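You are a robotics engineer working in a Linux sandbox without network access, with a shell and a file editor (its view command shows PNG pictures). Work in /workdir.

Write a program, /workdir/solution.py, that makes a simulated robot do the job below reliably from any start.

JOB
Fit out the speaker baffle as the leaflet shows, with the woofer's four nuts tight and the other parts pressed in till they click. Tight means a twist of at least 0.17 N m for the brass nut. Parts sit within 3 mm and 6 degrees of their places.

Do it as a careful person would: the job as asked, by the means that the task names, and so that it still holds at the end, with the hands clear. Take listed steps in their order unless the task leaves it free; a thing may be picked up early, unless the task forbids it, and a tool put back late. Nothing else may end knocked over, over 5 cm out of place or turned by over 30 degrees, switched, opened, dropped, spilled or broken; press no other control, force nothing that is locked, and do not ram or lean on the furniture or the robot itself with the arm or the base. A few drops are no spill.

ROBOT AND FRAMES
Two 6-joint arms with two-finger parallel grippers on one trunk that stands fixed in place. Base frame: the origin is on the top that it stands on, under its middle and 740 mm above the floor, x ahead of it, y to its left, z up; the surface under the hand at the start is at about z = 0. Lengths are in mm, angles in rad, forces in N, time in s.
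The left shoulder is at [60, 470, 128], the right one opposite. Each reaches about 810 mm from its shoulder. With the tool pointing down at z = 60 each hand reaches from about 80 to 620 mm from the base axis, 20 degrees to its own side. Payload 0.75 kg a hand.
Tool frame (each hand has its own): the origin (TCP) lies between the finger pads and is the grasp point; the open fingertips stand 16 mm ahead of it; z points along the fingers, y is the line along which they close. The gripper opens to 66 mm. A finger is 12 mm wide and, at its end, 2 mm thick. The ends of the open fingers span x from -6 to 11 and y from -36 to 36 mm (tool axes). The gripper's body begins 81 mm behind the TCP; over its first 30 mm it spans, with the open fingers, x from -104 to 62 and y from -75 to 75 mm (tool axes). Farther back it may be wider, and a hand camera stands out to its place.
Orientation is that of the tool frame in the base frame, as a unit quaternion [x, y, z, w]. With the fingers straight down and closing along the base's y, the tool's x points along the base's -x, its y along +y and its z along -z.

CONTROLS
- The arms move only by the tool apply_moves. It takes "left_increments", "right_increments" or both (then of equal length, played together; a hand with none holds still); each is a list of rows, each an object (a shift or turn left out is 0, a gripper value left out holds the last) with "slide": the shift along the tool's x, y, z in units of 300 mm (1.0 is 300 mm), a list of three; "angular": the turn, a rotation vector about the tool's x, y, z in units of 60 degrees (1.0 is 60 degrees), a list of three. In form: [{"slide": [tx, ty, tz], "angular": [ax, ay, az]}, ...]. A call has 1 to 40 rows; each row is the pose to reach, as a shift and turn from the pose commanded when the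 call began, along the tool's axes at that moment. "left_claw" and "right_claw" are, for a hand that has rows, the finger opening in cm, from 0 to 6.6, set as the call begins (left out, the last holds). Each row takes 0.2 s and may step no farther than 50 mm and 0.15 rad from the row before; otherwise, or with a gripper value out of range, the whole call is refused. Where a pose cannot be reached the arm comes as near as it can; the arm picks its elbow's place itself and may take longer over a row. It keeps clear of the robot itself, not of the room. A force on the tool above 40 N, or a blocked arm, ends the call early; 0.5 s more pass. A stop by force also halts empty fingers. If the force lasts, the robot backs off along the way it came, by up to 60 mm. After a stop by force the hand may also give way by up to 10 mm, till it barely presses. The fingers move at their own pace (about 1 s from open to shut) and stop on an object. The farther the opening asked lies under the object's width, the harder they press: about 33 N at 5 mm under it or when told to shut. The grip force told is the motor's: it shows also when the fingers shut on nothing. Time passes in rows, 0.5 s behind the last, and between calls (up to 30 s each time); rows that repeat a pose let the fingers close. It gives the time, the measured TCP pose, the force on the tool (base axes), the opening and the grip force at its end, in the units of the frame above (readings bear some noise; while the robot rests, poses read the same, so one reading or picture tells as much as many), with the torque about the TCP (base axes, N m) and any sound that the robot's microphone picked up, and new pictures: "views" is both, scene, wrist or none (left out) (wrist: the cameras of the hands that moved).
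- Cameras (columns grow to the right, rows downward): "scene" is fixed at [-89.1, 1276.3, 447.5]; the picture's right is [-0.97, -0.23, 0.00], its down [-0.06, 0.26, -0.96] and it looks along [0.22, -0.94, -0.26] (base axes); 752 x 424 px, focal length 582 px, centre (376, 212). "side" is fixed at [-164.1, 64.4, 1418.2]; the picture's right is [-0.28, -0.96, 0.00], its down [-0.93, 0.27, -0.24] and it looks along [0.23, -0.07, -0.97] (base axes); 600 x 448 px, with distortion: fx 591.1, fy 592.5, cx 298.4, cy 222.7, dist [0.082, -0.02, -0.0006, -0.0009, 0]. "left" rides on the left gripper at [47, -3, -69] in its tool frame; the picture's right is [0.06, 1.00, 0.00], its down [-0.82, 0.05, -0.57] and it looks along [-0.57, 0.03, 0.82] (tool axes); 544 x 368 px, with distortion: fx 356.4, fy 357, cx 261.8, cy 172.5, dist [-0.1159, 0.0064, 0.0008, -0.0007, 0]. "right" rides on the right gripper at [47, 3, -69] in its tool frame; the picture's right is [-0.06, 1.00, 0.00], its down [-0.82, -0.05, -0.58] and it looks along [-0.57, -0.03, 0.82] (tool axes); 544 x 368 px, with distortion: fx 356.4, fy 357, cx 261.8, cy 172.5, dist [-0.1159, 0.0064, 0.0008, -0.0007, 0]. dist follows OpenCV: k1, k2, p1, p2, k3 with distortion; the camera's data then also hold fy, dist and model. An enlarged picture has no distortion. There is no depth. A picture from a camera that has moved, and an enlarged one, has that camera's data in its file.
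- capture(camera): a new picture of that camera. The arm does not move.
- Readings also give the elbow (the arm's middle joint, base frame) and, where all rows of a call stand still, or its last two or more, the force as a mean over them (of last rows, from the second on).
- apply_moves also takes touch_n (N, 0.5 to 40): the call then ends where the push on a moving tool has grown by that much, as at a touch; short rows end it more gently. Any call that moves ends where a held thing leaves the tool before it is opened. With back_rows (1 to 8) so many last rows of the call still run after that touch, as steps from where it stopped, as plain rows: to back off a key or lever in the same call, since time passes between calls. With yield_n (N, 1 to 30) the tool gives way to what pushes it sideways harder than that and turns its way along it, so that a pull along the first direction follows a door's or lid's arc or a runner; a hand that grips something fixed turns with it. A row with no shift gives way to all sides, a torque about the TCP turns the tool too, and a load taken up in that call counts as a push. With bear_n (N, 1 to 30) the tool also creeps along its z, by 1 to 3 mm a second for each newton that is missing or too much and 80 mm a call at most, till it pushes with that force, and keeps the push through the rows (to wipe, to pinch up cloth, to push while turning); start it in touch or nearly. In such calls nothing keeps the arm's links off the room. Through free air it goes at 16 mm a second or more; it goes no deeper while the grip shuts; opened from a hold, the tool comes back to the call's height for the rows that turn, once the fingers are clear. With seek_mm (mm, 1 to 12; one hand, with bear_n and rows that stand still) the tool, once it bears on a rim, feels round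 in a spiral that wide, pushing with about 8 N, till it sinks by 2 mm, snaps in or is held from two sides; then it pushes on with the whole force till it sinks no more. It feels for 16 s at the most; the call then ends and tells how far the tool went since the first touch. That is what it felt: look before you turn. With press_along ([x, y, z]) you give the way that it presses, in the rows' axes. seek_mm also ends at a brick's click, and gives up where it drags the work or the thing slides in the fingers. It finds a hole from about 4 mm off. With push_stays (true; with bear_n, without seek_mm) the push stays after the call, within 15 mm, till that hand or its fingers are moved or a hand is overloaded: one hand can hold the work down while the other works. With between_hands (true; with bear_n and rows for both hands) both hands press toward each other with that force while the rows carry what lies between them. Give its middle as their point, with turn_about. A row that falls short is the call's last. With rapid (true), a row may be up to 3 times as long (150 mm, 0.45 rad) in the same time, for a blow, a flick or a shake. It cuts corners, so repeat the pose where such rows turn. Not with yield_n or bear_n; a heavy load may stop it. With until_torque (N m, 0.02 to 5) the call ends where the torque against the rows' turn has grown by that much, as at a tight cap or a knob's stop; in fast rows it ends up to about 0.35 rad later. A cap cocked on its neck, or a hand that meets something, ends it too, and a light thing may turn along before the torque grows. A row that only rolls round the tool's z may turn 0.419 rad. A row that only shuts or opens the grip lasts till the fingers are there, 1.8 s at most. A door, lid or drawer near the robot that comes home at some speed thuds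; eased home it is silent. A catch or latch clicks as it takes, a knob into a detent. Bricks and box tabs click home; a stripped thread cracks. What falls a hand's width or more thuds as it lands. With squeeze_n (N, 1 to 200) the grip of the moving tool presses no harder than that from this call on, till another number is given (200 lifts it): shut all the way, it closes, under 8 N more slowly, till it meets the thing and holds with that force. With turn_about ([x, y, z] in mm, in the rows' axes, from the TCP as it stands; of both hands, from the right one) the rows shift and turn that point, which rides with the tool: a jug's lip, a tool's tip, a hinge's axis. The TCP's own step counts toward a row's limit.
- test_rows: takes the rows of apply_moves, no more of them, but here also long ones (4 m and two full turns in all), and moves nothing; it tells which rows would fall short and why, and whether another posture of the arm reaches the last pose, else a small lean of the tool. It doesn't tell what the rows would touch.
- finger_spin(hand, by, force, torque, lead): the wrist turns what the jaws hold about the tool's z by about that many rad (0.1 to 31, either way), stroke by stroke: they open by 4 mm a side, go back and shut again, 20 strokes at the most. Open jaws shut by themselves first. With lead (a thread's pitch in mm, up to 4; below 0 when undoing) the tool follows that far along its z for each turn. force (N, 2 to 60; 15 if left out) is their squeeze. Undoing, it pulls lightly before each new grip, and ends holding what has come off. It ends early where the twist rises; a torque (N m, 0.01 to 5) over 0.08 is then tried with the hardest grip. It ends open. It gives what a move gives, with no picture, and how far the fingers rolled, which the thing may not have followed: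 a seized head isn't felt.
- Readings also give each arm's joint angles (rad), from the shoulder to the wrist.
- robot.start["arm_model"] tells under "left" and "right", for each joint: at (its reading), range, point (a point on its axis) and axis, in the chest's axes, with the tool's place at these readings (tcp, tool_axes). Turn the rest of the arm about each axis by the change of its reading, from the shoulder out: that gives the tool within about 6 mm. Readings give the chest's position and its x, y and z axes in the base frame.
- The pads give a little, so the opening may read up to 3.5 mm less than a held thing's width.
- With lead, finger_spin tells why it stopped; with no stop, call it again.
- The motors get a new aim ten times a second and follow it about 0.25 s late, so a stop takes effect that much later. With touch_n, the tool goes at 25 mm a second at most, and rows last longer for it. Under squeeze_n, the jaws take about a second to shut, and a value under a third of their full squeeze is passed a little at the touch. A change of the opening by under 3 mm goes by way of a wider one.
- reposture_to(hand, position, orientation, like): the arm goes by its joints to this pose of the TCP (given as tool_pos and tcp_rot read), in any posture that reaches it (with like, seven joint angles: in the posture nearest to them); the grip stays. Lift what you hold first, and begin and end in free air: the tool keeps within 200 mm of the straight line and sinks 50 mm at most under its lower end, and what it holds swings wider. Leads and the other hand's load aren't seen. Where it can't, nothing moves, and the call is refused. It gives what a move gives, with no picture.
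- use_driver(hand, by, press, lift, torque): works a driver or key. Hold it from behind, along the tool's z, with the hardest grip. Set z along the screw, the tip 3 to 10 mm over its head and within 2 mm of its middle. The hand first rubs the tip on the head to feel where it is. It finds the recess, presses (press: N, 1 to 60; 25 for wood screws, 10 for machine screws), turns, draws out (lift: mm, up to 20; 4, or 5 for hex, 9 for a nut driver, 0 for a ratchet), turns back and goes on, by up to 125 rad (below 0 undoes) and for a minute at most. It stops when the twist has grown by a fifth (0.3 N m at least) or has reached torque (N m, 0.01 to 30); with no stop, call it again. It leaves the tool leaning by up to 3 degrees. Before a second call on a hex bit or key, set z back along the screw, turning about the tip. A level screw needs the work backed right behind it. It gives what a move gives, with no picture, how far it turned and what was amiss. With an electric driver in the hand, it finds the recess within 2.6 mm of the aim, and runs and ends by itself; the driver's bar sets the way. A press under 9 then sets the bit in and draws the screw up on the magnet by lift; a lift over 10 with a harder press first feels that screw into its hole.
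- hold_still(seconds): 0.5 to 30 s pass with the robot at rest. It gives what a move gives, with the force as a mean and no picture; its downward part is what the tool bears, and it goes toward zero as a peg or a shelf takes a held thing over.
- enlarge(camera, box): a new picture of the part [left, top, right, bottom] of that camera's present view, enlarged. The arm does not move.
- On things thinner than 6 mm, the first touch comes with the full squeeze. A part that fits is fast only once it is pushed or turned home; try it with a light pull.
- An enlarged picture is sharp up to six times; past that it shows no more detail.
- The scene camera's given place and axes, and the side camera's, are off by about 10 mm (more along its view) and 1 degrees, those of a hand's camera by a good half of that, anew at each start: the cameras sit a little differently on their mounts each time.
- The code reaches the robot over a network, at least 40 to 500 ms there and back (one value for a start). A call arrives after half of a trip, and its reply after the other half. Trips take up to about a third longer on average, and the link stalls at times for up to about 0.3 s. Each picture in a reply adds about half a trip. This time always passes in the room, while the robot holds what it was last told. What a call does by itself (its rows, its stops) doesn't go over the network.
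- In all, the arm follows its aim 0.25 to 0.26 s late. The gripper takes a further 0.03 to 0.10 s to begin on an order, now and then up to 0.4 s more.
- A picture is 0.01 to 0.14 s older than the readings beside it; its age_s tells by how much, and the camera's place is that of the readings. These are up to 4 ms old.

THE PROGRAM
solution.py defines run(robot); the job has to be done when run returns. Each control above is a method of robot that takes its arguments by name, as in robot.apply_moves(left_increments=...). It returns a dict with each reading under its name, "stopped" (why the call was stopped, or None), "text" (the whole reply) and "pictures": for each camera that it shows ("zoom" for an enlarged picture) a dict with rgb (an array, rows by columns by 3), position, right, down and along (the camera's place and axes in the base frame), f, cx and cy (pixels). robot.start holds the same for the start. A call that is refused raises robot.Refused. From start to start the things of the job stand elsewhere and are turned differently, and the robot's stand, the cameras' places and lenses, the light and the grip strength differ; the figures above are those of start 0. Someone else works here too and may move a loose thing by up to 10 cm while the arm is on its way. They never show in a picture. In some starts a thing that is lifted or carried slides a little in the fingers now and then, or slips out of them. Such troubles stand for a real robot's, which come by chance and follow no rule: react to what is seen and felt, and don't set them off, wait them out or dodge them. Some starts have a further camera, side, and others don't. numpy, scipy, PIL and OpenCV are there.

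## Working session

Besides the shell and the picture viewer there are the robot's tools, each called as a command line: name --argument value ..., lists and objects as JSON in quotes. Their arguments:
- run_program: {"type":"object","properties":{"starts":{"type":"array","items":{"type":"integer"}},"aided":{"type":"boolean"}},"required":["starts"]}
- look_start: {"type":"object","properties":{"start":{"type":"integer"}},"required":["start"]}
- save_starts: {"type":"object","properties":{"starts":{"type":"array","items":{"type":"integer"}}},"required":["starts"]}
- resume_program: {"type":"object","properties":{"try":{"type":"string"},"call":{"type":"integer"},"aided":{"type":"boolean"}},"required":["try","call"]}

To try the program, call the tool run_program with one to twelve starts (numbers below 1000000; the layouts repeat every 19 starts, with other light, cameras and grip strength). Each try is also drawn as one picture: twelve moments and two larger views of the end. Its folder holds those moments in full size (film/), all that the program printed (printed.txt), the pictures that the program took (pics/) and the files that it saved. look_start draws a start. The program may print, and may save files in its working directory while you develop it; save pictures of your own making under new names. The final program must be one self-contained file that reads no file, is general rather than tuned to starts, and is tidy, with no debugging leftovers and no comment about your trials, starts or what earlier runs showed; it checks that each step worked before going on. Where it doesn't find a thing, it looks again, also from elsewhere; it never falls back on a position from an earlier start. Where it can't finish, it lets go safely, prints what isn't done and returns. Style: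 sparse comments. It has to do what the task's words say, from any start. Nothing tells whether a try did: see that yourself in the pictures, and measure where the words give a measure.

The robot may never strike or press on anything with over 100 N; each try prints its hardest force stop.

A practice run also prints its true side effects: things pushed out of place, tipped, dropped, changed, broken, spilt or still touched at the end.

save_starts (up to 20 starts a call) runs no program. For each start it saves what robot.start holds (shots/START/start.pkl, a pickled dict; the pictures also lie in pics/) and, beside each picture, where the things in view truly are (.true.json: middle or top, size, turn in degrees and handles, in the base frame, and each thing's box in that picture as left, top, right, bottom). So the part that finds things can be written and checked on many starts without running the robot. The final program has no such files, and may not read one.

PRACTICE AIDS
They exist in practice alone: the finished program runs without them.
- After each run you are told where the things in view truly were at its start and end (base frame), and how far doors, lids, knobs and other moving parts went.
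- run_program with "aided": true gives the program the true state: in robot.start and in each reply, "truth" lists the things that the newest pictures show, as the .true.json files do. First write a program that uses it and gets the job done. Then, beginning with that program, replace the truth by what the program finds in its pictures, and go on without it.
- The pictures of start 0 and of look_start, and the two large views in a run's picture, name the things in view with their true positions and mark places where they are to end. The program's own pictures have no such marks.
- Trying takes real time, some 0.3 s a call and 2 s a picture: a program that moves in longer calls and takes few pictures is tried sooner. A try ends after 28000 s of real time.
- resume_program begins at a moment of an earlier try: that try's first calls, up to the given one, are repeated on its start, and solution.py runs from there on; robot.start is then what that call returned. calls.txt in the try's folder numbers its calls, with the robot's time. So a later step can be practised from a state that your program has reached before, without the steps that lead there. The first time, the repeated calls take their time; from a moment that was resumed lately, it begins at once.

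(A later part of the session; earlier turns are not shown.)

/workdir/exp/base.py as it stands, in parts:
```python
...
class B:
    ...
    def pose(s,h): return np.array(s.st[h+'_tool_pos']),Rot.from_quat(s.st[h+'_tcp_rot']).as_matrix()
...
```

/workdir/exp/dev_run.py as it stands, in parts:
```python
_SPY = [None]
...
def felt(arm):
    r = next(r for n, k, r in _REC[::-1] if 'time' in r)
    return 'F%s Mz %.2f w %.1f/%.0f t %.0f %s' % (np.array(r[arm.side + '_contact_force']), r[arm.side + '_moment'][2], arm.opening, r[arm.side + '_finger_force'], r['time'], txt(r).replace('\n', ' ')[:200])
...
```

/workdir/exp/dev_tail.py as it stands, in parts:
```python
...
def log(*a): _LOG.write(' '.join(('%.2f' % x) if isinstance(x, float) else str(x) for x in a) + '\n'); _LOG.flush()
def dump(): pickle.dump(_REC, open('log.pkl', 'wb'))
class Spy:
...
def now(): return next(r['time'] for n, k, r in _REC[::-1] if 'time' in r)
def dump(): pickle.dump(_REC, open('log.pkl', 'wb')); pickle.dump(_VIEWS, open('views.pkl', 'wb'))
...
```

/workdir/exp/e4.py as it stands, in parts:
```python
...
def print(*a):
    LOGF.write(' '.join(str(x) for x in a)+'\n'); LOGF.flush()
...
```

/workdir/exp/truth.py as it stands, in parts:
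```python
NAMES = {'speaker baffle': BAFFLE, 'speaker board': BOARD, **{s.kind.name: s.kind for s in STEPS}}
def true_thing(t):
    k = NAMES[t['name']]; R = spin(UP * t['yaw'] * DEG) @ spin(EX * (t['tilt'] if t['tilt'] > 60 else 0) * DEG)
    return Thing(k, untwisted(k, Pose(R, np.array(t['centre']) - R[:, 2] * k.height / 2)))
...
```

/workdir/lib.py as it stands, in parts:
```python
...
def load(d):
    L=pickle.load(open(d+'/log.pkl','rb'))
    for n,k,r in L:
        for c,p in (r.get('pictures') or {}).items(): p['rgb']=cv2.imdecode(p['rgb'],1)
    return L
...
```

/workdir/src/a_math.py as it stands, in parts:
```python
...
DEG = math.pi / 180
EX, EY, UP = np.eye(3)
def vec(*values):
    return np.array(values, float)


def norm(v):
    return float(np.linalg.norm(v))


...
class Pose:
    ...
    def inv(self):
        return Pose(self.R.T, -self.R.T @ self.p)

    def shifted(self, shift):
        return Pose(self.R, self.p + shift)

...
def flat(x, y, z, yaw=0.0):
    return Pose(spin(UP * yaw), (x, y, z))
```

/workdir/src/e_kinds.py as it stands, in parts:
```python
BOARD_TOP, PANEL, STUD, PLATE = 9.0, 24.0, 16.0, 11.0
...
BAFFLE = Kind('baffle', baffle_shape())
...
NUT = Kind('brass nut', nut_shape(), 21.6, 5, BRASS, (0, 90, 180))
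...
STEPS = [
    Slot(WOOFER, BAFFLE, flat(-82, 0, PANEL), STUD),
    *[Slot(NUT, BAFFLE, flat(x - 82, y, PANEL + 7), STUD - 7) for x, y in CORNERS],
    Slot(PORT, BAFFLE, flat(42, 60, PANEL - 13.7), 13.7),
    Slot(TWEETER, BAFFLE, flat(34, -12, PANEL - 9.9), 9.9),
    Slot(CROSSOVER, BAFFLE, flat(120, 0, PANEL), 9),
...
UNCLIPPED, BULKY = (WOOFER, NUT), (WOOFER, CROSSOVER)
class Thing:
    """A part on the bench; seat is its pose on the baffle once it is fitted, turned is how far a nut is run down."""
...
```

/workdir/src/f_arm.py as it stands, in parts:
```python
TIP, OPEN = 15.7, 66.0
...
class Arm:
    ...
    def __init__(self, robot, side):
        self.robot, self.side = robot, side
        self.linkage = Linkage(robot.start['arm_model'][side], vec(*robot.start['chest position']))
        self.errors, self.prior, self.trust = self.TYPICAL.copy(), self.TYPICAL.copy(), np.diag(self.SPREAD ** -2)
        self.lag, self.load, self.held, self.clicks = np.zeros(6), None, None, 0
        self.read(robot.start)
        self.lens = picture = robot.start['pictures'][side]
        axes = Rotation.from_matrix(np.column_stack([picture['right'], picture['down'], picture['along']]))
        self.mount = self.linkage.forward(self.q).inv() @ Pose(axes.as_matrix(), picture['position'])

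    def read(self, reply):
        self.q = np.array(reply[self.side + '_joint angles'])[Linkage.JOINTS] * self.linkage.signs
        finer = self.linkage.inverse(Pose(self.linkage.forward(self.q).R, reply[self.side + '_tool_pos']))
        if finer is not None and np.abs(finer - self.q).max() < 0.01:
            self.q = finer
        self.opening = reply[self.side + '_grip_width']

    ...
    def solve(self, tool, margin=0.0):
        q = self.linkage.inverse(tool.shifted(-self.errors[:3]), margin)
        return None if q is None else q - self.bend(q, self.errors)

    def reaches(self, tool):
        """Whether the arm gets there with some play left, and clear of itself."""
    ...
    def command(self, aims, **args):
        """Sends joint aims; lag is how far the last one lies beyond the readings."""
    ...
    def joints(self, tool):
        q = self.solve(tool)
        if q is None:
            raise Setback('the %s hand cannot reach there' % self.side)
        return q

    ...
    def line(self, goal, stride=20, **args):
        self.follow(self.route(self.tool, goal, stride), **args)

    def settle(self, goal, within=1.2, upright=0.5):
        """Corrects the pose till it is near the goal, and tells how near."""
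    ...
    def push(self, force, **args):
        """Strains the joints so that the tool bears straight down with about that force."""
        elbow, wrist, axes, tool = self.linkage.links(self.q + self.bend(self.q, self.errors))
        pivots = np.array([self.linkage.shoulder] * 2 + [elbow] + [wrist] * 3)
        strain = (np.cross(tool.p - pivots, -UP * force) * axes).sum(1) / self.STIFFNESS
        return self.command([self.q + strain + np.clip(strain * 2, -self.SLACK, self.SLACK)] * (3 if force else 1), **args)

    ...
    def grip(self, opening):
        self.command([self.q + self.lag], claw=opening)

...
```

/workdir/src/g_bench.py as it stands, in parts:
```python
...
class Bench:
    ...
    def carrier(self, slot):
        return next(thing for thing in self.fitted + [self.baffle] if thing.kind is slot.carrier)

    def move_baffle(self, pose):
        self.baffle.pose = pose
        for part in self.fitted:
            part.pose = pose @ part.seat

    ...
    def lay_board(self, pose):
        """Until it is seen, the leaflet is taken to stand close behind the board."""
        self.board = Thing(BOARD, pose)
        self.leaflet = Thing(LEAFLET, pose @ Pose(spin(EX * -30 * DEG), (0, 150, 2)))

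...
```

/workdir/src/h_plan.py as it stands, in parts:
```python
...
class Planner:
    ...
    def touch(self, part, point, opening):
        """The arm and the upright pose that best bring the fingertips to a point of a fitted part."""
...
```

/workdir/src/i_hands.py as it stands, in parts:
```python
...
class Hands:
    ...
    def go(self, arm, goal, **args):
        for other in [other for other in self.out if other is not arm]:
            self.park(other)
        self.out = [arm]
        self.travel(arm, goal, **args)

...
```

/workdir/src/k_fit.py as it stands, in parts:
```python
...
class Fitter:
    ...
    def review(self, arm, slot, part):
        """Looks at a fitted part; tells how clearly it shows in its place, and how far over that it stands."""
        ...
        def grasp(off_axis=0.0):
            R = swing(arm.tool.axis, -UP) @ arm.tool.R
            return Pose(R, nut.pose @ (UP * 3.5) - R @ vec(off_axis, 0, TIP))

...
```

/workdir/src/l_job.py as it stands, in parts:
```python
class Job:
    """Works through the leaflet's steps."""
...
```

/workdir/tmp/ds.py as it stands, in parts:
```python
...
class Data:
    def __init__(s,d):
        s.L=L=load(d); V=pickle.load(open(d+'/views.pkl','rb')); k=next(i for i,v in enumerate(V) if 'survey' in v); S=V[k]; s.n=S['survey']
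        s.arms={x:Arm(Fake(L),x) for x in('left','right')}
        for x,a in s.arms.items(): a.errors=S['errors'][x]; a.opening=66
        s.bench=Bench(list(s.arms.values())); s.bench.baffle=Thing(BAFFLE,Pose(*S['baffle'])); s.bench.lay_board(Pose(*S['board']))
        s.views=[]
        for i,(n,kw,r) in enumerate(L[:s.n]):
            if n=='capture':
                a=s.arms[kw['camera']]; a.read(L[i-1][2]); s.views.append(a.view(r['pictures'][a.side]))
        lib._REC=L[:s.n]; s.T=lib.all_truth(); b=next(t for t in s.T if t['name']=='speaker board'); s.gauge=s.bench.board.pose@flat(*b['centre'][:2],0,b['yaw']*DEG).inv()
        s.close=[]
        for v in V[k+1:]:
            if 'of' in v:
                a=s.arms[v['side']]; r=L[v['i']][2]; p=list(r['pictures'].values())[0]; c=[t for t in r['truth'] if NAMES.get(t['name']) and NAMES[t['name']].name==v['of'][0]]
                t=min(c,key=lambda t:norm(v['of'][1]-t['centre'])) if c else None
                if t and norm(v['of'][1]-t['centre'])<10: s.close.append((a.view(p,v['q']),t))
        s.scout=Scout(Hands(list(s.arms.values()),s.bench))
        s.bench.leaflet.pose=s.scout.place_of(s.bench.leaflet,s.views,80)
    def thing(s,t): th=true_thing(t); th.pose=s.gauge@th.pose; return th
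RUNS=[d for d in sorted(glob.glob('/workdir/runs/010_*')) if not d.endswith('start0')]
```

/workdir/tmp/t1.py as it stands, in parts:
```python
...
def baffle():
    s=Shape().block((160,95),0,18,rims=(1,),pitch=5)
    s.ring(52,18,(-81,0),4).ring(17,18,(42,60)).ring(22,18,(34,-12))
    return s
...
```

```bash
cd /workdir; for s in 22 24 29 31 33 35; do echo "=== $s"; awk '/DONE tweeter/{p=1} p' runs/012_start$s/out.txt | grep -E "snap|pop|DONE|SETBACK|review" | cut -c1-150 | sed -e 's/the right tool went since the first touch/went/; s/stopped in row.*//' ; done
```

```text
=== 22
DONE tweeter clicks 2 1114.50
  pushed 4 [-0.2  0.7  1.3] F[ 1.  -2.4 13.5] Mz -0.04 w 53.6/33 t 1158 heard: snap
 review [-0.5 -0.1  0.4] 0.86 271 T[262, 63, 46] tilt 0 yaw -91 T[264, 182, 29] tilt 0 yaw -91
DONE crossover board clicks 3 1162.00
  sought [ 2.2  2.8 -1.6] F[-1.7 -3.5 -2.2] Mz -0.03 w 41.4/32 t 1213 went: [1.0, 1.6, -10.6] | heard: snap, pop 
  pushed 11 [ 0.  -1.8 -2.6] F[ 7.5 14.6 25.8] Mz -0.06 w 41.4/33 t 1217 heard: snap
 review [-0.4 -0.3  0.2] 0.79 259 T[327, 62, 56] tilt 0 yaw 178 T[264, 182, 29] tilt 0 yaw -91
 review [-0.3 -0.1  0.4] 0.84 213 T[327, 62, 56] tilt 0 yaw 178 T[264, 182, 29] tilt 0 yaw -91
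 review [-0.4 -0.1  0.4] 0.85 220 T[326, 63, 56] tilt 0 yaw 178 T[264, 182, 29] tilt 0 yaw -91
DONE large coil clicks 3 1261.30
  lowered [ 0.5 -0.2  8.8] F[1.5 3.2 2.1] Mz -0.01 w 29.0/33 t 1298 heard: snap
 review [-0.   0.5  1.3] 0.82 219 T[280, 64, 55] tilt 0 yaw -136 T[264, 182, 29] tilt 0 yaw -91
DONE small coil clicks 4 1301.80
  sought [-0.1  0.9 -0.8] F[ 0.  -0.5  2.3] Mz -0.01 w 10.9/33 t 1337 went: [-0.8, -0.1, -3.6] | heard: snap | st
 review [-0.2 -0.  -0.5] 0.86 145 T[187, 64, 52] tilt 0 yaw -90 T[264, 183, 29] tilt 0 yaw -91
DONE resistor clicks 5 1341.20
 hover [-0.4 -0.6 10.1] [ 0.4 -0.1 -0.2] F[2.2 8.2 0. ] Mz -0.01 w 14.6/32 t 1368 heard: pop
  lowered [0.2 0.2 2.3] F[ 0.6 -0.9  5.5] Mz -0.02 w 14.6/33 t 1372 heard: snap
 review [-0.1 -0.   1.4] 0.75 117 T[214, 63, 62] tilt 3 yaw -162 T[264, 183, 29] tilt 0 yaw -91
 review [ 0.2 -0.4  1.8] 0.41 117 T[214, 63, 62] tilt 3 yaw -162 T[264, 183, 29] tilt 0 yaw -91
DONE small capacitor clicks 6 1394.50
  sought [ 1.9  1.6 -1.7] F[-0.4 -2.7  0.2] Mz 0.01 w 20.5/33 t 1434 went: [1.9, -1.3, -7.3] | heard: snap | stop
 review [-1.  -0.2 -0.6] 0.77 163 T[243, 64, 62] tilt 1 yaw -116 T[264, 183, 29] tilt 0 yaw -91
DONE large capacitor clicks 7 1438.20
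=== 24
DONE tweeter clicks 2 990.30
  sought [0. 1. 4.] F[0.7 2.4 2.7] Mz 0.00 w 53.4/33 t 1024 went: [-0.3, -0.2, -5.9] | heard: snap | stopped in r
 review [-0.6 -0.3  0.6] 0.83 290 T[315, -38, 46] tilt 0 yaw -91 T[317, 81, 29] tilt 0 yaw -91
DONE crossover board clicks 3 1027.50
  sought [1.1 0.6 0.2] F[ 0.2 -0.1  2.4] Mz -0.04 w 40.4/31 t 1069 went: [0.2, 0.3, -6.9] | heard: pop, snap | st
  pushed 16 [-0.7 -0.9 -1.9] F[ 3.6  5.5 35.1] Mz -0.08 w 39.8/30 t 1075 heard: snap
 review [-0.4  0.2  0.4] 0.83 224 T[378, -39, 56] tilt 0 yaw 178 T[317, 81, 29] tilt 0 yaw -91
 review [-0.3  0.2  0.5] 0.86 216 T[378, -39, 56] tilt 0 yaw 178 T[317, 81, 29] tilt 0 yaw -91
 review [-0.1  0.4  0.8] 0.87 203 T[378, -40, 56] tilt 0 yaw 177 T[317, 81, 29] tilt 0 yaw -91
DONE large coil clicks 3 1114.10
  sought [1.5 0.9 7.4] F[-1.2 -1.9  3.9] Mz 0.02 w 28.7/34 t 1148 went: [-0.8, 1.3, -2.9] | heard: snap | stopped
 review [0.3 0.2 1.7] 0.81 197 T[332, -39, 55] tilt 0 yaw 50 T[317, 81, 29] tilt 0 yaw -91
DONE small coil clicks 4 1152.40
SETBACK the resistor sits askew in the fingers 1172.10 
  lowered [0.  0.6 0.1] F[-1.2 -0.8  2.9] Mz 0.02 w 10.8/33 t 1213 heard: snap
 review [ 0.1  0.  -0.2] 0.80 149 T[239, -36, 52] tilt 0 yaw -92 T[317, 81, 29] tilt 0 yaw -91
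DONE resistor clicks 5 1217.10
  sought [ 0.9  0.7 -0.4] F[ 0.1 -0.4  3.9] Mz 0.03 w 14.6/33 t 1256 went: [0.0, 0.0, -4.2] | heard: snap | stopp
 review [-0.4  0.2  0.3] 0.76 115 T[267, -37, 58] tilt 2 yaw -168 T[317, 81, 29] tilt 0 yaw -91
DONE small capacitor clicks 6 1259.50
  sought [ 1.   0.3 -2.1] F[0.2 0.2 2.8] Mz -0.02 w 20.3/33 t 1301 went: [1.0, -3.1, -7.1] | heard: snap | stoppe
 review [-0.3  0.1 -0.6] 0.76 161 T[296, -38, 62] tilt 0 yaw 125 T[317, 81, 29] tilt 0 yaw -91
DONE large capacitor clicks 7 1305.60
=== 29
DONE tweeter clicks 2 1343.40
  lowered [1.3 0.8 0.3] F[ 3.2  1.5 10. ] Mz -0.12 w 53.2/33 t 1392 heard: snap
 review [-0.6 -0.   0.1] 0.73 412 T[315, -338, 46] tilt 0 yaw -90 T[315, -219, 29] tilt 0 yaw -90
DONE crossover board clicks 3 1397.80
  lowered [1.6 0.1 0.6] F[2.6 0.3 1.2] Mz 0.02 w 40.0/33 t 1441 heard: snap
 review [-0.2 -0.3  0.7] 0.83 263 T[379, -338, 56] tilt 0 yaw -63 T[315, -219, 29] tilt 0 yaw -90
DONE large coil clicks 4 1445.80
SETBACK the right hand fell short 1460.40 
SETBACK the right hand fell short 1481.50 
  pushed 4 [ 0.2  0.6 -1.1] F[4.2 0.3 7.5] Mz 0.05 w 28.7/33 t 1557 heard: snap
 review [-0.1  0.4  1.4] 0.83 202 T[332, -338, 54] tilt 0 yaw -39 T[315, -219, 29] tilt 0 yaw -90
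DONE small coil clicks 5 1561.80
  lowered [-0.   0.1  0.1] F[ 0.6 -0.7  3.1] Mz -0.04 w 11.1/33 t 1595 heard: snap
 review [0.  0.2 0.1] 0.77 145 T[239, -338, 52] tilt 0 yaw -90 T[315, -219, 29] tilt 0 yaw -90
 review [-0.  -0.  -0.2] 0.76 146 T[239, -338, 52] tilt 0 yaw -90 T[315, -219, 29] tilt 0 yaw -90
 review [ 0.1  0.1 -0. ] 0.76 145 T[239, -338, 52] tilt 0 yaw -90 T[315, -219, 29] tilt 0 yaw -90
 review [-0.1  0.4  1.2] 0.82 198 T[333, -338, 54] tilt 0 yaw -39 T[315, -219, 29] tilt 0 yaw -90
 review [-0.1 -0.3  0.8] 0.85 233 T[379, -338, 56] tilt 0 yaw -62 T[315, -219, 29] tilt 0 yaw -90
DONE resistor clicks 5 1673.60
  lowered [0.2 0.7 3.6] F[-0.9 -1.3  8.5] Mz -0.04 w 14.6/33 t 1709 heard: snap
 review [-0.4 -0.1  3.8] 0.70 121 T[266, -338, 62] tilt 1 yaw -24 T[315, -219, 29] tilt 0 yaw -90
DONE small capacitor clicks 6 1713.90
  lowered [0.4 0.  0.6] F[-5.8 -3.5  4.8] Mz 0.05 w 20.4/33 t 1753 heard: snap
 review [-0.1 -0.1  0.7] 0.78 163 T[295, -338, 63] tilt 0 yaw -5 T[315, -219, 29] tilt 0 yaw -90
DONE large capacitor clicks 7 1757.80
=== 31
DONE tweeter clicks 2 1455.90
  lowered [0.3 1.2 0.8] F[1.  3.8 5.2] Mz -0.08 w 53.6/21 t 1483 heard: snap
 review [-0.6 -0.   0.7] 0.86 280 T[263, -287, 46] tilt 0 yaw -91 T[265, -168, 29] tilt 0 yaw -91
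DONE crossover board clicks 3 1487.00
SETBACK the right hand was stopped 1505.80 
  pushed 4 [ 0.7 -0.1 -0.1] F[2.9 2.  7.8] Mz 0.00 w 41.5/20 t 1541 heard: snap, pop
  pushed 11 [-0.8 -1.  -4.1] F[ 5.8  4.1 19.9] Mz 0.07 w 41.5/21 t 1544 heard: snap
 review [ 0.3 -0.4  0.1] 0.84 230 T[327, -288, 56] tilt 0 yaw -65 T[265, -168, 29] tilt 0 yaw -91
 review [ 0.3 -0.3  0.2] 0.83 227 T[327, -288, 56] tilt 0 yaw -65 T[265, -168, 29] tilt 0 yaw -91
DONE large coil clicks 4 1556.40
  lowered [ 0.2  0.1 -0. ] F[-0.9 -0.2  7.4] Mz 0.00 w 28.4/21 t 1587 heard: snap
 review [-0.1 -0.1  0.4] 0.86 172 T[281, -287, 54] tilt 0 yaw 42 T[265, -168, 29] tilt 0 yaw -91
DONE small coil clicks 5 1591.00
  lowered [ 0.1  0.7 -0.6] F[1.5 1.  3.3] Mz 0.01 w 10.9/21 t 1620 heard: snap
 review [-0.2  0.1 -0.8] 0.80 149 T[188, -285, 52] tilt 0 yaw -92 T[265, -168, 29] tilt 0 yaw -91
DONE resistor clicks 6 1623.70
  pushed 4 [ 0.7  0.5 -0.1] F[1.7 1.1 7.6] Mz 0.02 w 14.7/21 t 1663 heard: snap
 review [-0.3 -0.4 -0.3] 0.78 115 T[215, -286, 59] tilt 1 yaw 47 T[265, -168, 29] tilt 0 yaw -91
DONE small capacitor clicks 7 1667.10
  pushed 11 [-0.2 -0.8 -1.3] F[ 5.7  6.6 13.9] Mz 0.00 w 20.6/21 t 1702 heard: snap
 review [ 0.1  0.8 -1. ] 0.79 119 T[244, -287, 62] tilt 3 yaw -117 T[265, -168, 29] tilt 0 yaw -91
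DONE large capacitor clicks 8 1705.70
=== 33
DONE tweeter clicks 2 891.20
  pushed 4 [ 0.1 -0.4  0.3] F[ 1.9  2.7 15.8] Mz 0.00 w 53.3/27 t 927 heard: snap
 review [-0.6 -0.2  0.7] 0.87 293 T[311, -136, 46] tilt 0 yaw -89 T[309, -17, 29] tilt 0 yaw -89
DONE crossover board clicks 3 930.40
  pushed 4 [-0.2 -0.4 -0.1] F[2.8 2.6 8.6] Mz 0.01 w 41.1/28 t 966 heard: snap, pop
  pushed 16 [-0.8 -1.  -2.8] F[-1.7 -1.3 -0.4] Mz -0.01 w 40.3/26 t 970 heard: snap, pop | 
 review [-0.1 -0.5  0.2] 0.84 229 T[375, -136, 56] tilt 0 yaw -63 T[309, -17, 29] tilt 0 yaw -89
 review [-0.2 -0.3  0.4] 0.86 225 T[375, -136, 56] tilt 0 yaw -63 T[309, -17, 29] tilt 0 yaw -89
 review [ 0.1 -0.3  0.4] 0.83 227 T[375, -136, 56] tilt 0 yaw -63 T[309, -17, 29] tilt 0 yaw -89
DONE large coil clicks 3 1008.70
  lowered [ 0.1  0.  -0.1] F[0.9 2.3 2.8] Mz -0.01 w 28.7/28 t 1046 heard: snap
 review [-0.   0.2  0.7] 0.85 198 T[329, -136, 54] tilt 0 yaw 174 T[309, -18, 29] tilt 0 yaw -89
DONE small coil clicks 4 1049.30
SETBACK the resistor has moved 1064.70 
SETBACK the resistor is not where it was 1095.30 
  lowered [0.3 0.7 0.8] F[0.  1.8 2.9] Mz -0.01 w 10.7/28 t 1132 heard: snap
 review [-0.1  0.1  0.4] 0.83 146 T[236, -137, 54] tilt 0 yaw -89 T[309, -18, 29] tilt 0 yaw -89
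DONE resistor clicks 5 1136.00
  sought [ 0.4  0.7 -0.9] F[-0.8 -1.7  0.8] Mz 0.01 w 14.9/28 t 1177 went: [0.1, 0.1, -4.6] | heard: snap | stopp
 review [-0.4 -0.  -1.3] 0.74 113 T[263, -137, 58] tilt 3 yaw 169 T[309, -17, 29] tilt 0 yaw -89
DONE small capacitor clicks 6 1180.20
  sought [ 1.1  0.6 -0.5] F[-1.5 -0.6 -1. ] Mz -0.02 w 20.4/28 t 1218 went: [-0.3, -0.2, -5.3] | heard: snap | st
 review [-0.7 -0.  -0.6] 0.82 161 T[292, -137, 62] tilt 0 yaw 164 T[309, -17, 29] tilt 0 yaw -89
DONE large capacitor clicks 7 1222.00
=== 35
DONE tweeter clicks 2 894.90
  sought [0.7 0.9 0.5] F[-0.6  2.7 -7.6] Mz -0.13 w 53.6/33 t 935 the left tool went since the first touch: [-0.3, 1.7, -6.9] | heard: snap | stopped 
 review [-0.5  0.3  0. ] 0.79 407 T[312, 63, 46] tilt 0 yaw -89 T[311, 182, 29] tilt 0 yaw -89
DONE crossover board clicks 3 939.30
  sought [1.3 1.  2.5] F[-0.3 -1.5 -0.1] Mz -0.02 w 40.1/32 t 985 went: [0.1, -0.7, -9.5] | heard: pop | stopped 
  lowered [-0.  -0.2  2.5] F[-5.3 -9.8  0.4] Mz 0.00 w 40.1/32 t 986 heard: snap
  pushed 7 [-0.2 -1.  -0.5] F[ 3.3  4.9 15.5] Mz -0.05 w 40.1/32 t 989 heard: snap, pop
  pushed 22 [-1.1 -2.3 -2.7] F[0.5 2.  1.1] Mz 0.02 w 39.8/31 t 993 heard: snap | 
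 review [-0.2  0.8  0.1] 0.68 267 T[376, 63, 56] tilt 0 yaw -75 T[310, 182, 29] tilt 0 yaw -89
DONE large coil clicks 4 997.10
  sought [ 0.6  0.6 -0.1] F[-1.7 -3.  -2.3] Mz 0.00 w 28.1/33 t 1032 went: [0.4, -0.9, -9.7] | heard: snap, pop |
  pushed 16 [-1.4 -1.5 -2.8] F[ 7.2 15.  34. ] Mz 0.01 w 28.0/33 t 1038 heard: snap
 review [0.  0.1 0.4] 0.74 211 T[329, 63, 55] tilt 1 yaw -120 T[310, 182, 29] tilt 0 yaw -90
 review [-0.1  0.1  1. ] 0.81 204 T[329, 63, 55] tilt 1 yaw -120 T[310, 182, 29] tilt 0 yaw -90
 review [-0.1 -0.1  1. ] 0.83 204 T[329, 63, 54] tilt 0 yaw -120 T[310, 182, 29] tilt 0 yaw -90
 review [0.5 0.1 0.2] 0.84 232 T[375, 63, 56] tilt 0 yaw -75 T[310, 182, 29] tilt 0 yaw -90
DONE small coil clicks 4 1099.60
  lowered [-0.1  0.2 -0.5] F[ 3.4 10.4  6.9] Mz -0.03 w 10.8/33 t 1134 heard: pop, snap
 review [-0.1 -0.  -0.4] 0.80 147 T[236, 62, 52] tilt 0 yaw -89 T[310, 182, 29] tilt 0 yaw -90
DONE resistor clicks 5 1144.40
  lowered [0.7 0.8 5.6] F[1.  0.3 2.7] Mz 0.00 w 14.4/33 t 1182 heard: snap
 review [-0.2  0.1  4.5] 0.63 123 T[263, 62, 63] tilt 3 yaw 151 T[310, 182, 29] tilt 0 yaw -90
DONE small capacitor clicks 6 1185.60
  sought [ 0.4 -0.4  0.7] F[ 0.1 -1.1  2.3] Mz -0.01 w 20.7/33 t 1276 the left tool went since the first touch: [0.1, 0.0, -3.9] | heard: snap | stopp
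 review [-0.4 -0.   1.4] 0.78 165 T[292, 62, 63] tilt 0 yaw 102 T[310, 182, 29] tilt 0 yaw -90
DONE large capacitor clicks 7 1279.80
```

```bash
cd /workdir; cat exp/truth.py; python3 - <<'E'
import pickle,glob,collections
c=collections.Counter()
for d in glob.glob('runs/*/log.pkl'):
    try: L=pickle.load(open(d,'rb'))
    except Exception as e: continue
    for n,k,r in L:
        if r.get('heard'): c[r['heard']]+=1
print(c)
L=pickle.load(open('runs/012_start20/log.pkl','rb'))
for i in (527,528,529,530,531,532,533):
    n,k,r=L[i]
    if r.get('truth'):
        for t in r['truth']: print(i,t)
        break
E
```

```text
NAMES = {'speaker baffle': BAFFLE, 'speaker board': BOARD, **{s.kind.name: s.kind for s in STEPS}}
def true_thing(t):
    k = NAMES[t['name']]; R = spin(UP * t['yaw'] * DEG) @ spin(EX * (t['tilt'] if t['tilt'] > 60 else 0) * DEG)
    return Thing(k, untwisted(k, Pose(R, np.array(t['centre']) - R[:, 2] * k.height / 2)))
def all_truth():
    T = {}
    for n, k, r in _REC:
        now_ = [t for t in r.get('truth') or [] if t['name'] in NAMES]
        for t in now_:
            same = [k for k, u in T.items() if u['name'] == t['name'] and (t['name'] != 'brass nut' or norm(np.subtract(u['centre'], t['centre'])) < 15)]
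            T[same[0] if same else len(T)] = t
    return list(T.values())
Counter({'snap': 81, 'pop': 16, 'snap, pop': 15, 'pop, snap': 2})
527 {'name': 'speaker baffle', 'centre': [314.0, 32.0, 29.0], 'size': [320.0, 190.0, 40.0], 'yaw': -91.0, 'tilt': 0, 'foot_top_z': [9.0, 49.0]}
527 {'name': 'woofer', 'centre': [316.0, 114.0, 62.0], 'size': [124.0, 124.0, 58.0], 'yaw': -92.0, 'tilt': 0, 'foot_top_z': [33.0, 91.0]}
527 {'name': 'brass nut', 'centre': [264.0, 169.0, 44.0], 'size': [22.0, 22.0, 17.0], 'yaw': 36.0, 'tilt': 0, 'foot_top_z': [36.0, 53.0]}
527 {'name': 'brass nut', 'centre': [261.0, 63.0, 44.0], 'size': [22.0, 22.0, 17.0], 'yaw': -110.0, 'tilt': 0, 'foot_top_z': [36.0, 53.0]}
527 {'name': 'brass nut', 'centre': [370.0, 166.0, 44.0], 'size': [22.0, 22.0, 17.0], 'yaw': -157.0, 'tilt': 0, 'foot_top_z': [36.0, 53.0]}
527 {'name': 'brass nut', 'centre': [367.0, 60.0, 44.0], 'size': [22.0, 22.0, 17.0], 'yaw': -64.0, 'tilt': 0, 'foot_top_z': [36.0, 53.0]}
527 {'name': 'tweeter', 'centre': [301.0, -1.0, 39.0], 'size': [52.0, 52.0, 31.0], 'yaw': -68.0, 'tilt': 0, 'foot_top_z': [23.0, 54.0]}
527 {'name': 'port tube', 'centre': [372.0, -11.0, 52.0], 'size': [40.0, 38.0, 66.0], 'yaw': 59.0, 'tilt': 0, 'foot_top_z': [19.0, 85.0]}
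527 {'name': 'crossover board', 'centre': [310.0, -87.0, 46.0], 'size': [54.0, 174.0, 26.0], 'yaw': -92.0, 'tilt': 0, 'foot_top_z': [33.0, 59.0]}
527 {'name': 'large coil', 'centre': [374.0, -89.0, 56.0], 'size': [42.0, 42.0, 22.0], 'yaw': -80.0, 'tilt': 0, 'foot_top_z': [45.0, 67.0]}
527 {'name': 'small coil', 'centre': [273.0, -368.0, 9.0], 'size': [30.0, 30.0, 18.0], 'yaw': -168.0, 'tilt': 0, 'foot_top_z': [0.0, 18.0]}
527 {'name': 'large capacitor', 'centre': [237.0, -440.0, 17.0], 'size': [22.0, 22.0, 34.0], 'yaw': 165.0, 'tilt': 0, 'foot_top_z': [0.0, 34.0]}
527 {'name': 'small capacitor', 'centre': [166.0, -366.0, 13.0], 'size': [16.0, 16.0, 26.0], 'yaw': -60.0, 'tilt': 0, 'foot_top_z': [0.0, 26.0]}
527 {'name': 'resistor', 'centre': [182.0, -324.0, 6.0], 'size': [40.0, 12.0, 15.0], 'yaw': -66.0, 'tilt': 90, 'foot_top_z': [0.0, 12.0]}
527 {'name': 'speaker board', 'centre': [331.0, 30.0, 5.0], 'size': [760.0, 250.0, 9.0], 'yaw': -90.0, 'tilt': 0, 'foot_top_z': [0.0, 9.0]}
527 {'name': 'speaker leaflet', 'centre': [599.0, 50.0, 133.0], 'size': [420.0, 193.0, 265.0], 'yaw': -91.0, 'tilt': 0, 'foot_top_z': [0.0, 265.0]}
```

```bash
cd /workdir; python3 - <<'E'
import pickle
L=pickle.load(open('runs/012_start20/log.pkl','rb'))
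for i in range(490,580):
    n,k,r=L[i]
    if 'time' in r and n=='apply_moves':
        s='left' if 'left_increments' in k else 'right'
        print(i,r['time'],len(k[s+'_increments']),{a:b for a,b in k.items() if 'incre' not in a and a!='press_along'},r.get('heard') or '',r[s+'_contact_force'],r[s+'_moment'],r[s+'_tool_pos'],r[s+'_grip_width'],(r['stopped'] or '')[:30])
    else: print(i,n)
E
sed -n 515,530p runs/012_start20/calls.txt | cut -c1-200
```

```text
490 1005.4 2 {}  [1.8, 1.4, 1.1] [0.0, 0.07, -0.01] [316.0, -97.4, 63.4] 53.3 
491 1006.4 2 {}  [-3.3, -3.8, -1.0] [-0.12, 0.02, 0.02] [316.5, -98.5, 63.1] 53.3 
492 1007.4 2 {}  [4.6, 5.4, -0.6] [-0.06, 0.07, 0.03] [316.8, -97.1, 60.7] 53.3 
493 1008.4 2 {}  [-0.9, -0.8, -4.3] [0.13, -0.07, 0.02] [316.1, -98.5, 63.6] 53.3 
494 1009.3 2 {}  [4.5, 5.7, -0.8] [-0.14, 0.03, 0.03] [317.7, -97.1, 64.5] 53.3 
495 1010.7 4 {}  [2.2, 2.0, 1.4] [-0.09, 0.07, 0.01] [317.3, -97.4, 62.3] 53.3 
496 1012.1 4 {}  [-0.1, -0.8, 0.6] [-0.04, 0.0, 0.02] [316.1, -96.6, 60.1] 53.3 
497 1013.5 4 {}  [-0.3, 1.0, 1.2] [-0.13, 0.09, 0.01] [317.4, -96.8, 58.9] 53.3 
498 1016.5 5 {'bear_n': 9, 'seek_mm': 4}  [0.5, 1.3, 7.1] [-0.01, -0.05, 0.03] [316.8, -96.3, 50.9] 53.4 stopped in row 5 (right hand):
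499 1017.7 3 {} snap [2.6, 3.3, 17.1] [-0.29, 0.22, -0.03] [316.7, -96.7, 50.8] 53.2 
500 1018.4 1 {}  [1.5, 3.8, 6.1] [-0.64, 0.32, -0.03] [316.7, -96.6, 50.6] 53.2 
501 1020.2 1 {'right_claw': 6.4}  [-1.1, -4.0, -0.3] [0.08, -0.11, 0.03] [316.6, -96.7, 50.8] 64.1 
502 1022.0 6 {}  [-0.4, -1.3, -3.9] [0.07, -0.09, 0.01] [316.3, -99.0, 96.4] 64.1 
503 capture
504 1029.3 11 {'right_claw': 6.6}  [0.6, 1.7, 2.5] [-0.16, 0.1, -0.01] [340.4, -276.0, 87.6] 64.1 
505 enlarge
506 1035.6 7 {'right_claw': 5.6}  [0.5, 0.3, 2.2] [-0.08, 0.11, 0.02] [347.3, -267.1, 57.5] 56.3 
507 capture
508 1037.7 6 {}  [0.5, 1.4, 1.8] [-0.05, 0.12, 0.03] [347.3, -266.3, 29.8] 56.3 
509 1039.3 1 {'right_claw': 0.0}  [0.9, 1.7, 7.6] [-0.18, 0.01, 0.01] [347.8, -266.8, 29.4] 41.4 
510 1040.5 3 {}  [-0.6, -0.4, -5.0] [0.05, -0.12, -0.02] [347.2, -267.7, 44.8] 41.4 
511 1043.2 10 {}  [-5.9, -6.4, -2.5] [0.11, -0.09, -0.01] [380.2, -97.2, 108.4] 41.4 
512 capture
513 1044.9 4 {}  [0.7, 2.2, 0.6] [-0.09, 0.07, -0.02] [382.8, -95.4, 87.0] 41.4 
514 capture
515 1046.2 2 {}  [4.5, 5.0, -0.8] [-0.08, 0.09, 0.03] [378.6, -95.9, 80.5] 41.4 
516 1047.2 2 {}  [-1.2, -2.0, -3.8] [0.08, 0.0, 0.05] [379.5, -97.1, 83.0] 41.4 
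517 1048.2 2 {}  [2.1, 3.7, -2.6] [0.07, -0.11, 0.01] [380.8, -94.7, 82.5] 41.4 
518 1049.2 2 {}  [-1.2, -2.6, -4.7] [0.07, -0.02, 0.02] [380.0, -96.1, 85.2] 41.4 
519 1050.6 4 {}  [1.8, 1.3, 0.0] [-0.07, 0.01, -0.05] [379.9, -94.1, 84.0] 41.4 
520 1057.8 5 {'bear_n': 9, 'seek_mm': 4}  [0.4, 0.2, 0.8] [0.11, -0.05, 0.0] [381.1, -95.1, 67.3] 41.4 stopped in row 5 (right hand):
521 1059.0 3 {}  [-6.1, -6.7, 1.3] [0.1, -0.16, 0.01] [381.3, -94.9, 67.5] 41.4 
522 1060.1 3 {}  [4.0, 6.4, 10.1] [-0.01, 0.03, 0.04] [381.2, -95.2, 67.0] 41.4 
523 1061.3 3 {} snap, pop [5.9, 5.6, 18.3] [0.02, 0.03, 0.02] [380.9, -95.6, 65.1] 41.4 
524 1062.5 3 {}  [2.9, 3.0, 19.5] [0.18, -0.18, 0.05] [380.2, -96.2, 62.7] 41.6 
525 1063.6 3 {} snap [1.1, 2.6, 1.7] [-0.05, 0.16, 0.01] [380.3, -96.2, 61.9] 41.5 stopped in row 3 (right hand):
526 1064.4 1 {} pop [0.3, 0.7, 0.4] [0.1, 0.0, -0.01] [380.3, -96.2, 61.9] 41.5 
527 1065.4 1 {'right_claw': 5.2}  [2.2, -0.9, 1.7] [-0.06, 0.05, 0.06] [383.7, -99.2, 62.2] 52.1 
528 1067.2 6 {}  [0.2, -1.4, -4.1] [0.07, -0.12, 0.02] [382.0, -99.8, 107.2] 52.1 
529 capture
530 1069.1 3 {'right_claw': 3.0}  [-4.1, -4.8, -1.5] [0.09, -0.09, 0.0] [380.0, -94.1, 113.8] 30.2 
531 capture
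532 1071.4 7 {'right_claw': 1.6}  [0.2, 1.7, 2.1] [-0.09, 0.0, -0.02] [382.6, -95.0, 92.5] 16.2 
533 1072.4 2 {}  [1.5, 1.7, 2.6] [-0.1, 0.07, 0.03] [381.6, -95.3, 87.8] 16.2 
534 1073.8 4 {} snap, pop [2.5, 1.5, 13.3] [-0.2, 0.13, 0.05] [381.3, -94.6, 84.2] 16.2 
535 1075.0 3 {}  [4.5, 3.6, 17.7] [-0.11, 0.06, 0.03] [381.3, -94.7, 84.3] 16.2 
536 1076.3 3 {}  [3.8, 4.2, 22.6] [0.1, -0.05, -0.01] [381.3, -94.8, 84.4] 16.2 
537 1077.5 3 {}  [4.7, 5.0, 32.7] [-0.02, 0.0, -0.05] [381.2, -94.9, 84.4] 16.2 
538 1078.5 3 {}  [0.2, 0.1, 2.7] [0.1, 0.01, -0.01] [381.2, -94.7, 84.1] 16.2 stopped in row 3 (right hand):
539 1079.7 4 {}  [-0.1, -0.4, 1.3] [0.1, 0.0, -0.04] [381.1, -94.7, 84.2] 16.2 stopped in row 4 (right hand):
540 1081.5 6 {}  [-0.7, -0.2, -3.3] [0.06, -0.09, -0.02] [380.2, -96.3, 113.9] 16.2 
541 1083.0 3 {'right_claw': 3.0}  [4.3, 4.8, 0.4] [-0.12, 0.03, 0.04] [380.9, -94.5, 114.4] 30.5 
542 capture
543 1085.2 7 {'right_claw': 1.6}  [0.8, 2.3, 1.8] [-0.04, 0.11, -0.03] [381.5, -93.4, 92.8] 16.3 
544 1086.2 2 {}  [0.5, 0.6, 1.7] [0.11, -0.09, 0.0] [382.0, -96.5, 86.6] 16.3 
545 1087.2 2 {}  [4.6, 5.4, -0.6] [-0.05, 0.1, 0.05] [380.3, -94.4, 86.0] 16.3 
546 1088.2 2 {}  [5.9, 6.8, -0.6] [-0.09, 0.07, -0.04] [381.1, -95.1, 84.9] 16.3 
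547 1089.2 2 {}  [-1.5, -0.1, -3.3] [0.06, -0.12, -0.01] [381.2, -97.0, 85.8] 16.3 
548 1090.4 3 {}  [1.4, 2.9, 3.0] [-0.1, 0.08, 0.0] [381.3, -93.8, 85.4] 16.3 
549 1091.5 3 {}  [0.5, 1.3, 11.1] [-0.02, -0.02, -0.02] [380.9, -94.3, 84.1] 16.3 
550 1092.7 3 {}  [5.0, 5.0, 20.3] [-0.14, 0.09, 0.01] [380.8, -94.5, 84.1] 16.3 
551 1093.9 3 {}  [4.2, 6.6, 30.8] [-0.17, 0.09, -0.04] [380.8, -94.6, 84.2] 16.3 
552 1094.9 3 {}  [-1.2, 0.0, 3.1] [0.1, -0.01, 0.0] [380.8, -94.4, 83.9] 16.3 stopped in row 3 (right hand):
553 1096.1 4 {}  [-1.6, -0.4, 2.2] [0.14, -0.03, 0.01] [380.7, -94.4, 83.9] 16.3 stopped in row 4 (right hand):
554 1097.9 6 {}  [-0.9, -1.5, -4.3] [0.06, -0.06, 0.01] [380.2, -96.3, 114.0] 16.3 
555 1103.3 13 {'right_claw': 6.6}  [0.6, 0.6, 2.6] [0.01, 0.12, 0.04] [276.9, -376.8, 70.3] 66.2 
556 enlarge
557 1108.1 4 {'right_claw': 4.4}  [1.3, 1.0, 2.9] [0.0, 0.12, -0.02] [274.1, -372.2, 44.2] 44.3 
558 capture
559 1109.9 5 {}  [1.4, 0.7, 2.0] [-0.05, 0.12, 0.04] [275.6, -372.0, 20.4] 44.3 
560 1111.1 1 {'right_claw': 0.0}  [0.2, 0.9, 10.6] [-0.11, 0.08, 0.0] [275.6, -372.0, 20.1] 28.4 
561 1112.3 3 {}  [-0.7, -0.4, -4.3] [0.03, -0.09, 0.02] [275.1, -372.8, 38.3] 28.4 
562 1115.8 14 {}  [-3.2, -5.4, -2.0] [0.09, -0.03, 0.0] [335.5, -98.4, 100.7] 28.4 
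563 capture
564 1117.5 4 {}  [0.2, 1.2, 1.5] [-0.14, 0.07, 0.03] [336.0, -95.6, 82.3] 28.4 
565 capture
566 1118.8 2 {}  [3.8, 6.4, -1.1] [-0.11, 0.07, 0.03] [334.8, -96.2, 76.4] 28.4 
567 1119.8 2 {}  [-0.4, -0.9, -3.5] [0.1, -0.04, -0.01] [335.4, -96.8, 79.5] 28.4 
568 1121.2 4 {}  [2.0, 0.0, 1.8] [-0.09, 0.08, 0.02] [336.2, -95.4, 77.9] 28.4 
569 1122.5 4 {}  [0.6, 1.5, 1.5] [-0.11, 0.07, 0.0] [336.3, -94.7, 76.8] 28.4 
570 1124.2 5 {'bear_n': 9, 'seek_mm': 4} snap [-1.7, -1.7, -0.7] [0.07, -0.09, -0.01] [336.2, -95.0, 74.3] 28.2 stopped in row 5 (right hand):
571 1125.0 1 {}  [-2.5, -3.5, -0.9] [0.07, -0.13, 0.0] [336.2, -95.1, 74.4] 28.2 
572 1126.0 1 {'right_claw': 4.0}  [-1.3, -2.5, -0.9] [0.02, 0.03, 0.0] [336.7, -95.7, 74.8] 40.5 
573 1127.8 6 {}  [-0.4, -0.7, -3.1] [0.09, -0.09, -0.03] [335.6, -96.9, 119.1] 40.5 
574 capture
575 1131.9 13 {'right_claw': 6.6}  [0.2, 0.4, 3.8] [-0.15, 0.08, 0.0] [181.8, -340.1, 74.1] 66.3 
576 enlarge
577 1148.4 4 {'right_claw': 5.4}  [0.2, -0.1, 1.6] [-0.05, 0.05, 0.01] [186.9, -334.3, 35.7] 54.0 
578 capture
579 1149.9 4 {}  [-0.5, -1.2, 12.6] [0.11, 0.3, 0.04] [188.2, -333.1, 17.0] 53.9 
515 1046.2 s apply_moves
516 1047.2 s apply_moves
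517 1048.2 s apply_moves
518 1049.2 s apply_moves
519 1050.6 s apply_moves
520 1057.8 s apply_moves
521 1059.0 s apply_moves
522 1060.1 s apply_moves
523 1061.3 s apply_moves
524 1062.5 s apply_moves
525 1063.6 s apply_moves
526 1064.4 s apply_moves
527 1065.4 s apply_moves
528 1067.2 s apply_moves
529 1067.2 s capture
530 1069.1 s apply_moves
```

```bash
cd /workdir; ls -lt exp | head -20; cat dev.sh build.sh; grep -l "views.pkl" exp/*.py; cat src/a_math.py | head -95
```

```text
total 56
-rw-r--r-- 1 agent agent 1451 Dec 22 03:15 dev_run.py
-rw-r--r-- 1 agent agent 2584 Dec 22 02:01 e7.py
-rw-r--r-- 1 agent agent  698 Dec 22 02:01 truth.py
-rw-r--r-- 1 agent agent 2054 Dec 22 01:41 dev_tail.py
-rw-r--r-- 1 agent agent 6675 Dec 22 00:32 e6.py
-rw-r--r-- 1 agent agent 9344 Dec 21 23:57 e5.py
-rw-r--r-- 1 agent agent 2588 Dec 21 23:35 e4.py
-rw-r--r-- 1 agent agent 1194 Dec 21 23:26 e3.py
-rw-r--r-- 1 agent agent 1150 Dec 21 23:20 e2.py
-rw-r--r-- 1 agent agent 3561 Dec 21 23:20 base.py
-rw-r--r-- 1 agent agent 1283 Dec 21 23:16 e1.py
#!/bin/bash
cd /workdir && ./build.sh exp/dev_tail.py exp/truth.py exp/dev_run.py "$@"
#!/bin/bash
# build.sh [extra files]: solution.py = src/*.py + extras
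cat src/*.py "$@" > solution.py && python3 -m py_compile solution.py && wc -l solution.py
exp/dev_tail.py
"""Fits out the speaker baffle as its leaflet shows. Lengths are in mm, angles in rad."""
import contextlib
import functools
import itertools
import math
from collections import namedtuple

import cv2
import numpy as np
from scipy import ndimage, optimize
from scipy.spatial.transform import Rotation

cv2.setNumThreads(1)

DEG = math.pi / 180
EX, EY, UP = np.eye(3)


def vec(*values):
    return np.array(values, float)


def norm(v):
    return float(np.linalg.norm(v))


def unit(v):
    return v / max(norm(v), 1e-9)


def wrap(angle, period=2 * math.pi):
    return (angle + period / 2) % period - period / 2


def angle_between(a, b):
    return math.acos(np.clip(unit(a) @ unit(b), -1, 1))


def spin(rotvec):
    return cv2.Rodrigues(np.asarray(rotvec, float))[0]


def rotvec_of(matrix):
    return Rotation.from_matrix(matrix).as_rotvec()


def swing(a, b):
    """The shortest rotation that takes direction a to direction b."""
    axis = np.cross(a, b)
    if norm(axis) < 1e-9:
        axis = np.cross(a, EX if abs(a[0]) < 0.9 else EY)
    return spin(unit(axis) * angle_between(a, b))


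class Pose:
    def __init__(self, R=None, p=(0, 0, 0)):
        self.R = np.eye(3) if R is None else R
        self.p = np.array(p, float)

    def __matmul__(self, other):
        if isinstance(other, Pose):
            return Pose(self.R @ other.R, self.R @ other.p + self.p)
        return np.asarray(other, float) @ self.R.T + self.p

    def inv(self):
        return Pose(self.R.T, -self.R.T @ self.p)

    def shifted(self, shift):
        return Pose(self.R, self.p + shift)

    def nudged(self, step):
        return Pose(spin(step[3:]) @ self.R, self.p + step[:3])

    def minus(self, other):
        return np.r_[self.p - other.p, rotvec_of(self.R @ other.R.T)]

    @property
    def axis(self):
        return self.R[:, 2]

    @property
    def yaw(self):
        return math.atan2(self.R[1, 0] - self.R[0, 1], self.R[0, 0] + self.R[1, 1])

    @property
    def tilt(self):
        return angle_between(self.axis, UP)


def flat(x, y, z, yaw=0.0):
    return Pose(spin(UP * yaw), (x, y, z))
```

```bash
cd /workdir; cat > exp/res.py <<'E'

def restore(robot, src, call, done):
    """done = number of finished steps"""
    src = '/workdir/runs/' + src
    L = pickle.load(open(src + '/log.pkl', 'rb'))[:call + 1]; V = pickle.load(open(src + '/views.pkl', 'rb'))
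    start = L[0][2]
    for p in start['pictures'].values(): p['rgb'] = cv2.imdecode(p['rgb'], 1)
    class R:
        Refused = robot.Refused
        def __getattr__(s, n): return getattr(robot, n)
    r = R(); r.start = start
    spy = _SPY[0] = Spy(r)
    job = Job(spy); b = job.bench
    S = next(v for v in V if 'survey' in v)
    last = next(x[2] for x in L[::-1] if 'time' in x[2])
    for a in job.hands.arms: a.errors = S['errors'][a.side]; a.read(last)
    job.hands.out = [a for a in job.hands.arms if a.tool.p[2] < 330]
    b.baffle = Thing(BAFFLE, Pose(*S['baffle'])); b.lay_board(Pose(*S['board']))
    T = {}
    first = None
    for n, k, x in L:
        for t in x.get('truth') or []:
            if t['name'] not in NAMES: continue
            if t['name'] == 'speaker baffle' and first is None: first = t
            same = [i for i, u in T.items() if u['name'] == t['name'] and (t['name'] != 'brass nut' or norm(np.subtract(u['centre'], t['centre'])) < 15)]
            T[same[0] if same else len(T)] = t
    T = list(T.values()); tb = next(t for t in T if t['name'] == 'speaker baffle')
    off = (b.baffle.pose.p - first['centre']) * (1, 1, 0)
    b.baffle.pose = flat(*(off + tb['centre'])[:2], b.baffle.pose.p[2], b.baffle.pose.yaw + (tb['yaw'] - first['yaw']) * DEG)
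    for i, slot in enumerate(STEPS):
        if i < done:
            p = Thing(slot.kind, Pose()); p.seat = (b.carrier(slot).seat or Pose()) @ slot.place; b.parts.append(p); job.placed.append((slot, p))
        elif slot.kind is not NUT:
            p = true_thing(next(t for t in T if NAMES[t['name']] is slot.kind)); p.pose = p.pose.shifted(off); b.parts.append(p)
    if done < 5:
        T = [t for t in T[::-1] if t['name'] == 'brass nut' and t['centre'][2] < 30][:5 - max(done, 1)]
        for t in T: p = true_thing(t); p.pose = p.pose.shifted(off); b.parts.append(p)
    b.move_baffle(b.baffle.pose); job.done = done
    job.hands.arms[0].clicks = sum(s.kind not in UNCLIPPED for s in STEPS[:done])
    return job
def run(robot):
    try: experiment(robot); log('END', now())
    except Exception:
        import traceback; log(traceback.format_exc()); print(traceback.format_exc())
    dump()
E
cat > exp/e8.py <<'E'

def experiment(robot):
    job = restore(robot, '012_start20', 503, 8)
    F, b = job.fitter, job.bench
    slot, C = job.placed[-1]
    def tips(point, forces, opening=0, look=False):
        arm, tool = job.porter.planner.touch(C, point, opening)
        on = C.pose.inv() @ tool
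        job.hands.go(arm, tool.shifted(UP * 30), claw=30 if look else opening)
        if look: F.review(arm, slot, C)
        tool = C.pose @ on
        arm.line(tool.shifted(UP * 5), 8, claw=opening, rest=3)
        arm.settle(tool.shifted(UP * 4), 0.8)
        arm.line(tool.shifted(-UP * 0.5), 2.5, touching=True)
        log('AT', point, arm.tool.p - tool.p, felt(arm), 'clicks', F.clicks)
        for f in forces:
            arm.push(f); log('  push', f, arm.tool.p - tool.p, felt(arm))
        arm.push(0); log('  relax', felt(arm))
        arm.line(arm.tool.shifted(UP * 30), 8); log('  up', felt(arm))
        return arm
    def fix():
        if F.clicks < 3:
            log('FIX'); tips(vec(0, 3, PLATE), (2, 4, 8))
    tips(vec(0, 3, PLATE), (4, 8, 12), look=True)
    for p in ((0, 40, PLATE), (0, 63.5, 26), (0, -62, PLATE), (20, 40, PLATE), (18, 80, PLATE)):
        tips(vec(*p), (2, 4, 8, 12)); fix()
    # sideways against the large post
    for d in (vec(1, 0, 0), vec(0, -1, 0)):
        point = vec(0, 63.5, 18) - d * 14
        arm, tool = job.porter.planner.touch(C, point, 0)
        job.hands.go(arm, tool.shifted(UP * 30), claw=0)
        arm.line(tool, 6); arm.settle(tool, 0.8)
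        log('SIDE', d, felt(arm))
        q = arm.q.copy(); c = F.clicks
        for s in range(2, 21, 2):
            arm.command([arm.joints(tool.shifted(C.pose.R @ d * s))] * 2)
            log('  side', s, C.pose.R.T @ (arm.tool.p - tool.p), felt(arm))
            if F.clicks < c: break
        arm.line(tool, 4); arm.line(tool.shifted(UP * 40), 8, claw=30)
        F.review(arm, slot, C)
        fix()
    # pull
    tool = C.pose @ job.porter.planner.grasp(C, 90, 0)
    if not arm.reaches(tool) or abs(arm.solve(tool)[5]) > 2: tool = C.pose @ job.porter.planner.grasp(C, 270, 0)
    job.hands.go(arm, tool.shifted(UP * 40), claw=OPEN); arm.line(tool, 6); arm.settle(tool); arm.grip(0); log('GRIP', felt(arm)); c = F.clicks
    for f in (1, 2, 3, 4, 6, 8, 11):
        arm.push(-f); log('  pull', f, arm.tool.p - tool.p, felt(arm))
        if F.clicks < c: break
    arm.line(tool, 2, touching=True); log('back', felt(arm))
    arm.grip(OPEN); log('open', felt(arm)); arm.line(tool.shifted(UP * 40), 8)
    F.review(arm, slot, C); fix()
E
./dev.sh exp/res.py exp/e8.py
```

```text
2016 solution.py
```

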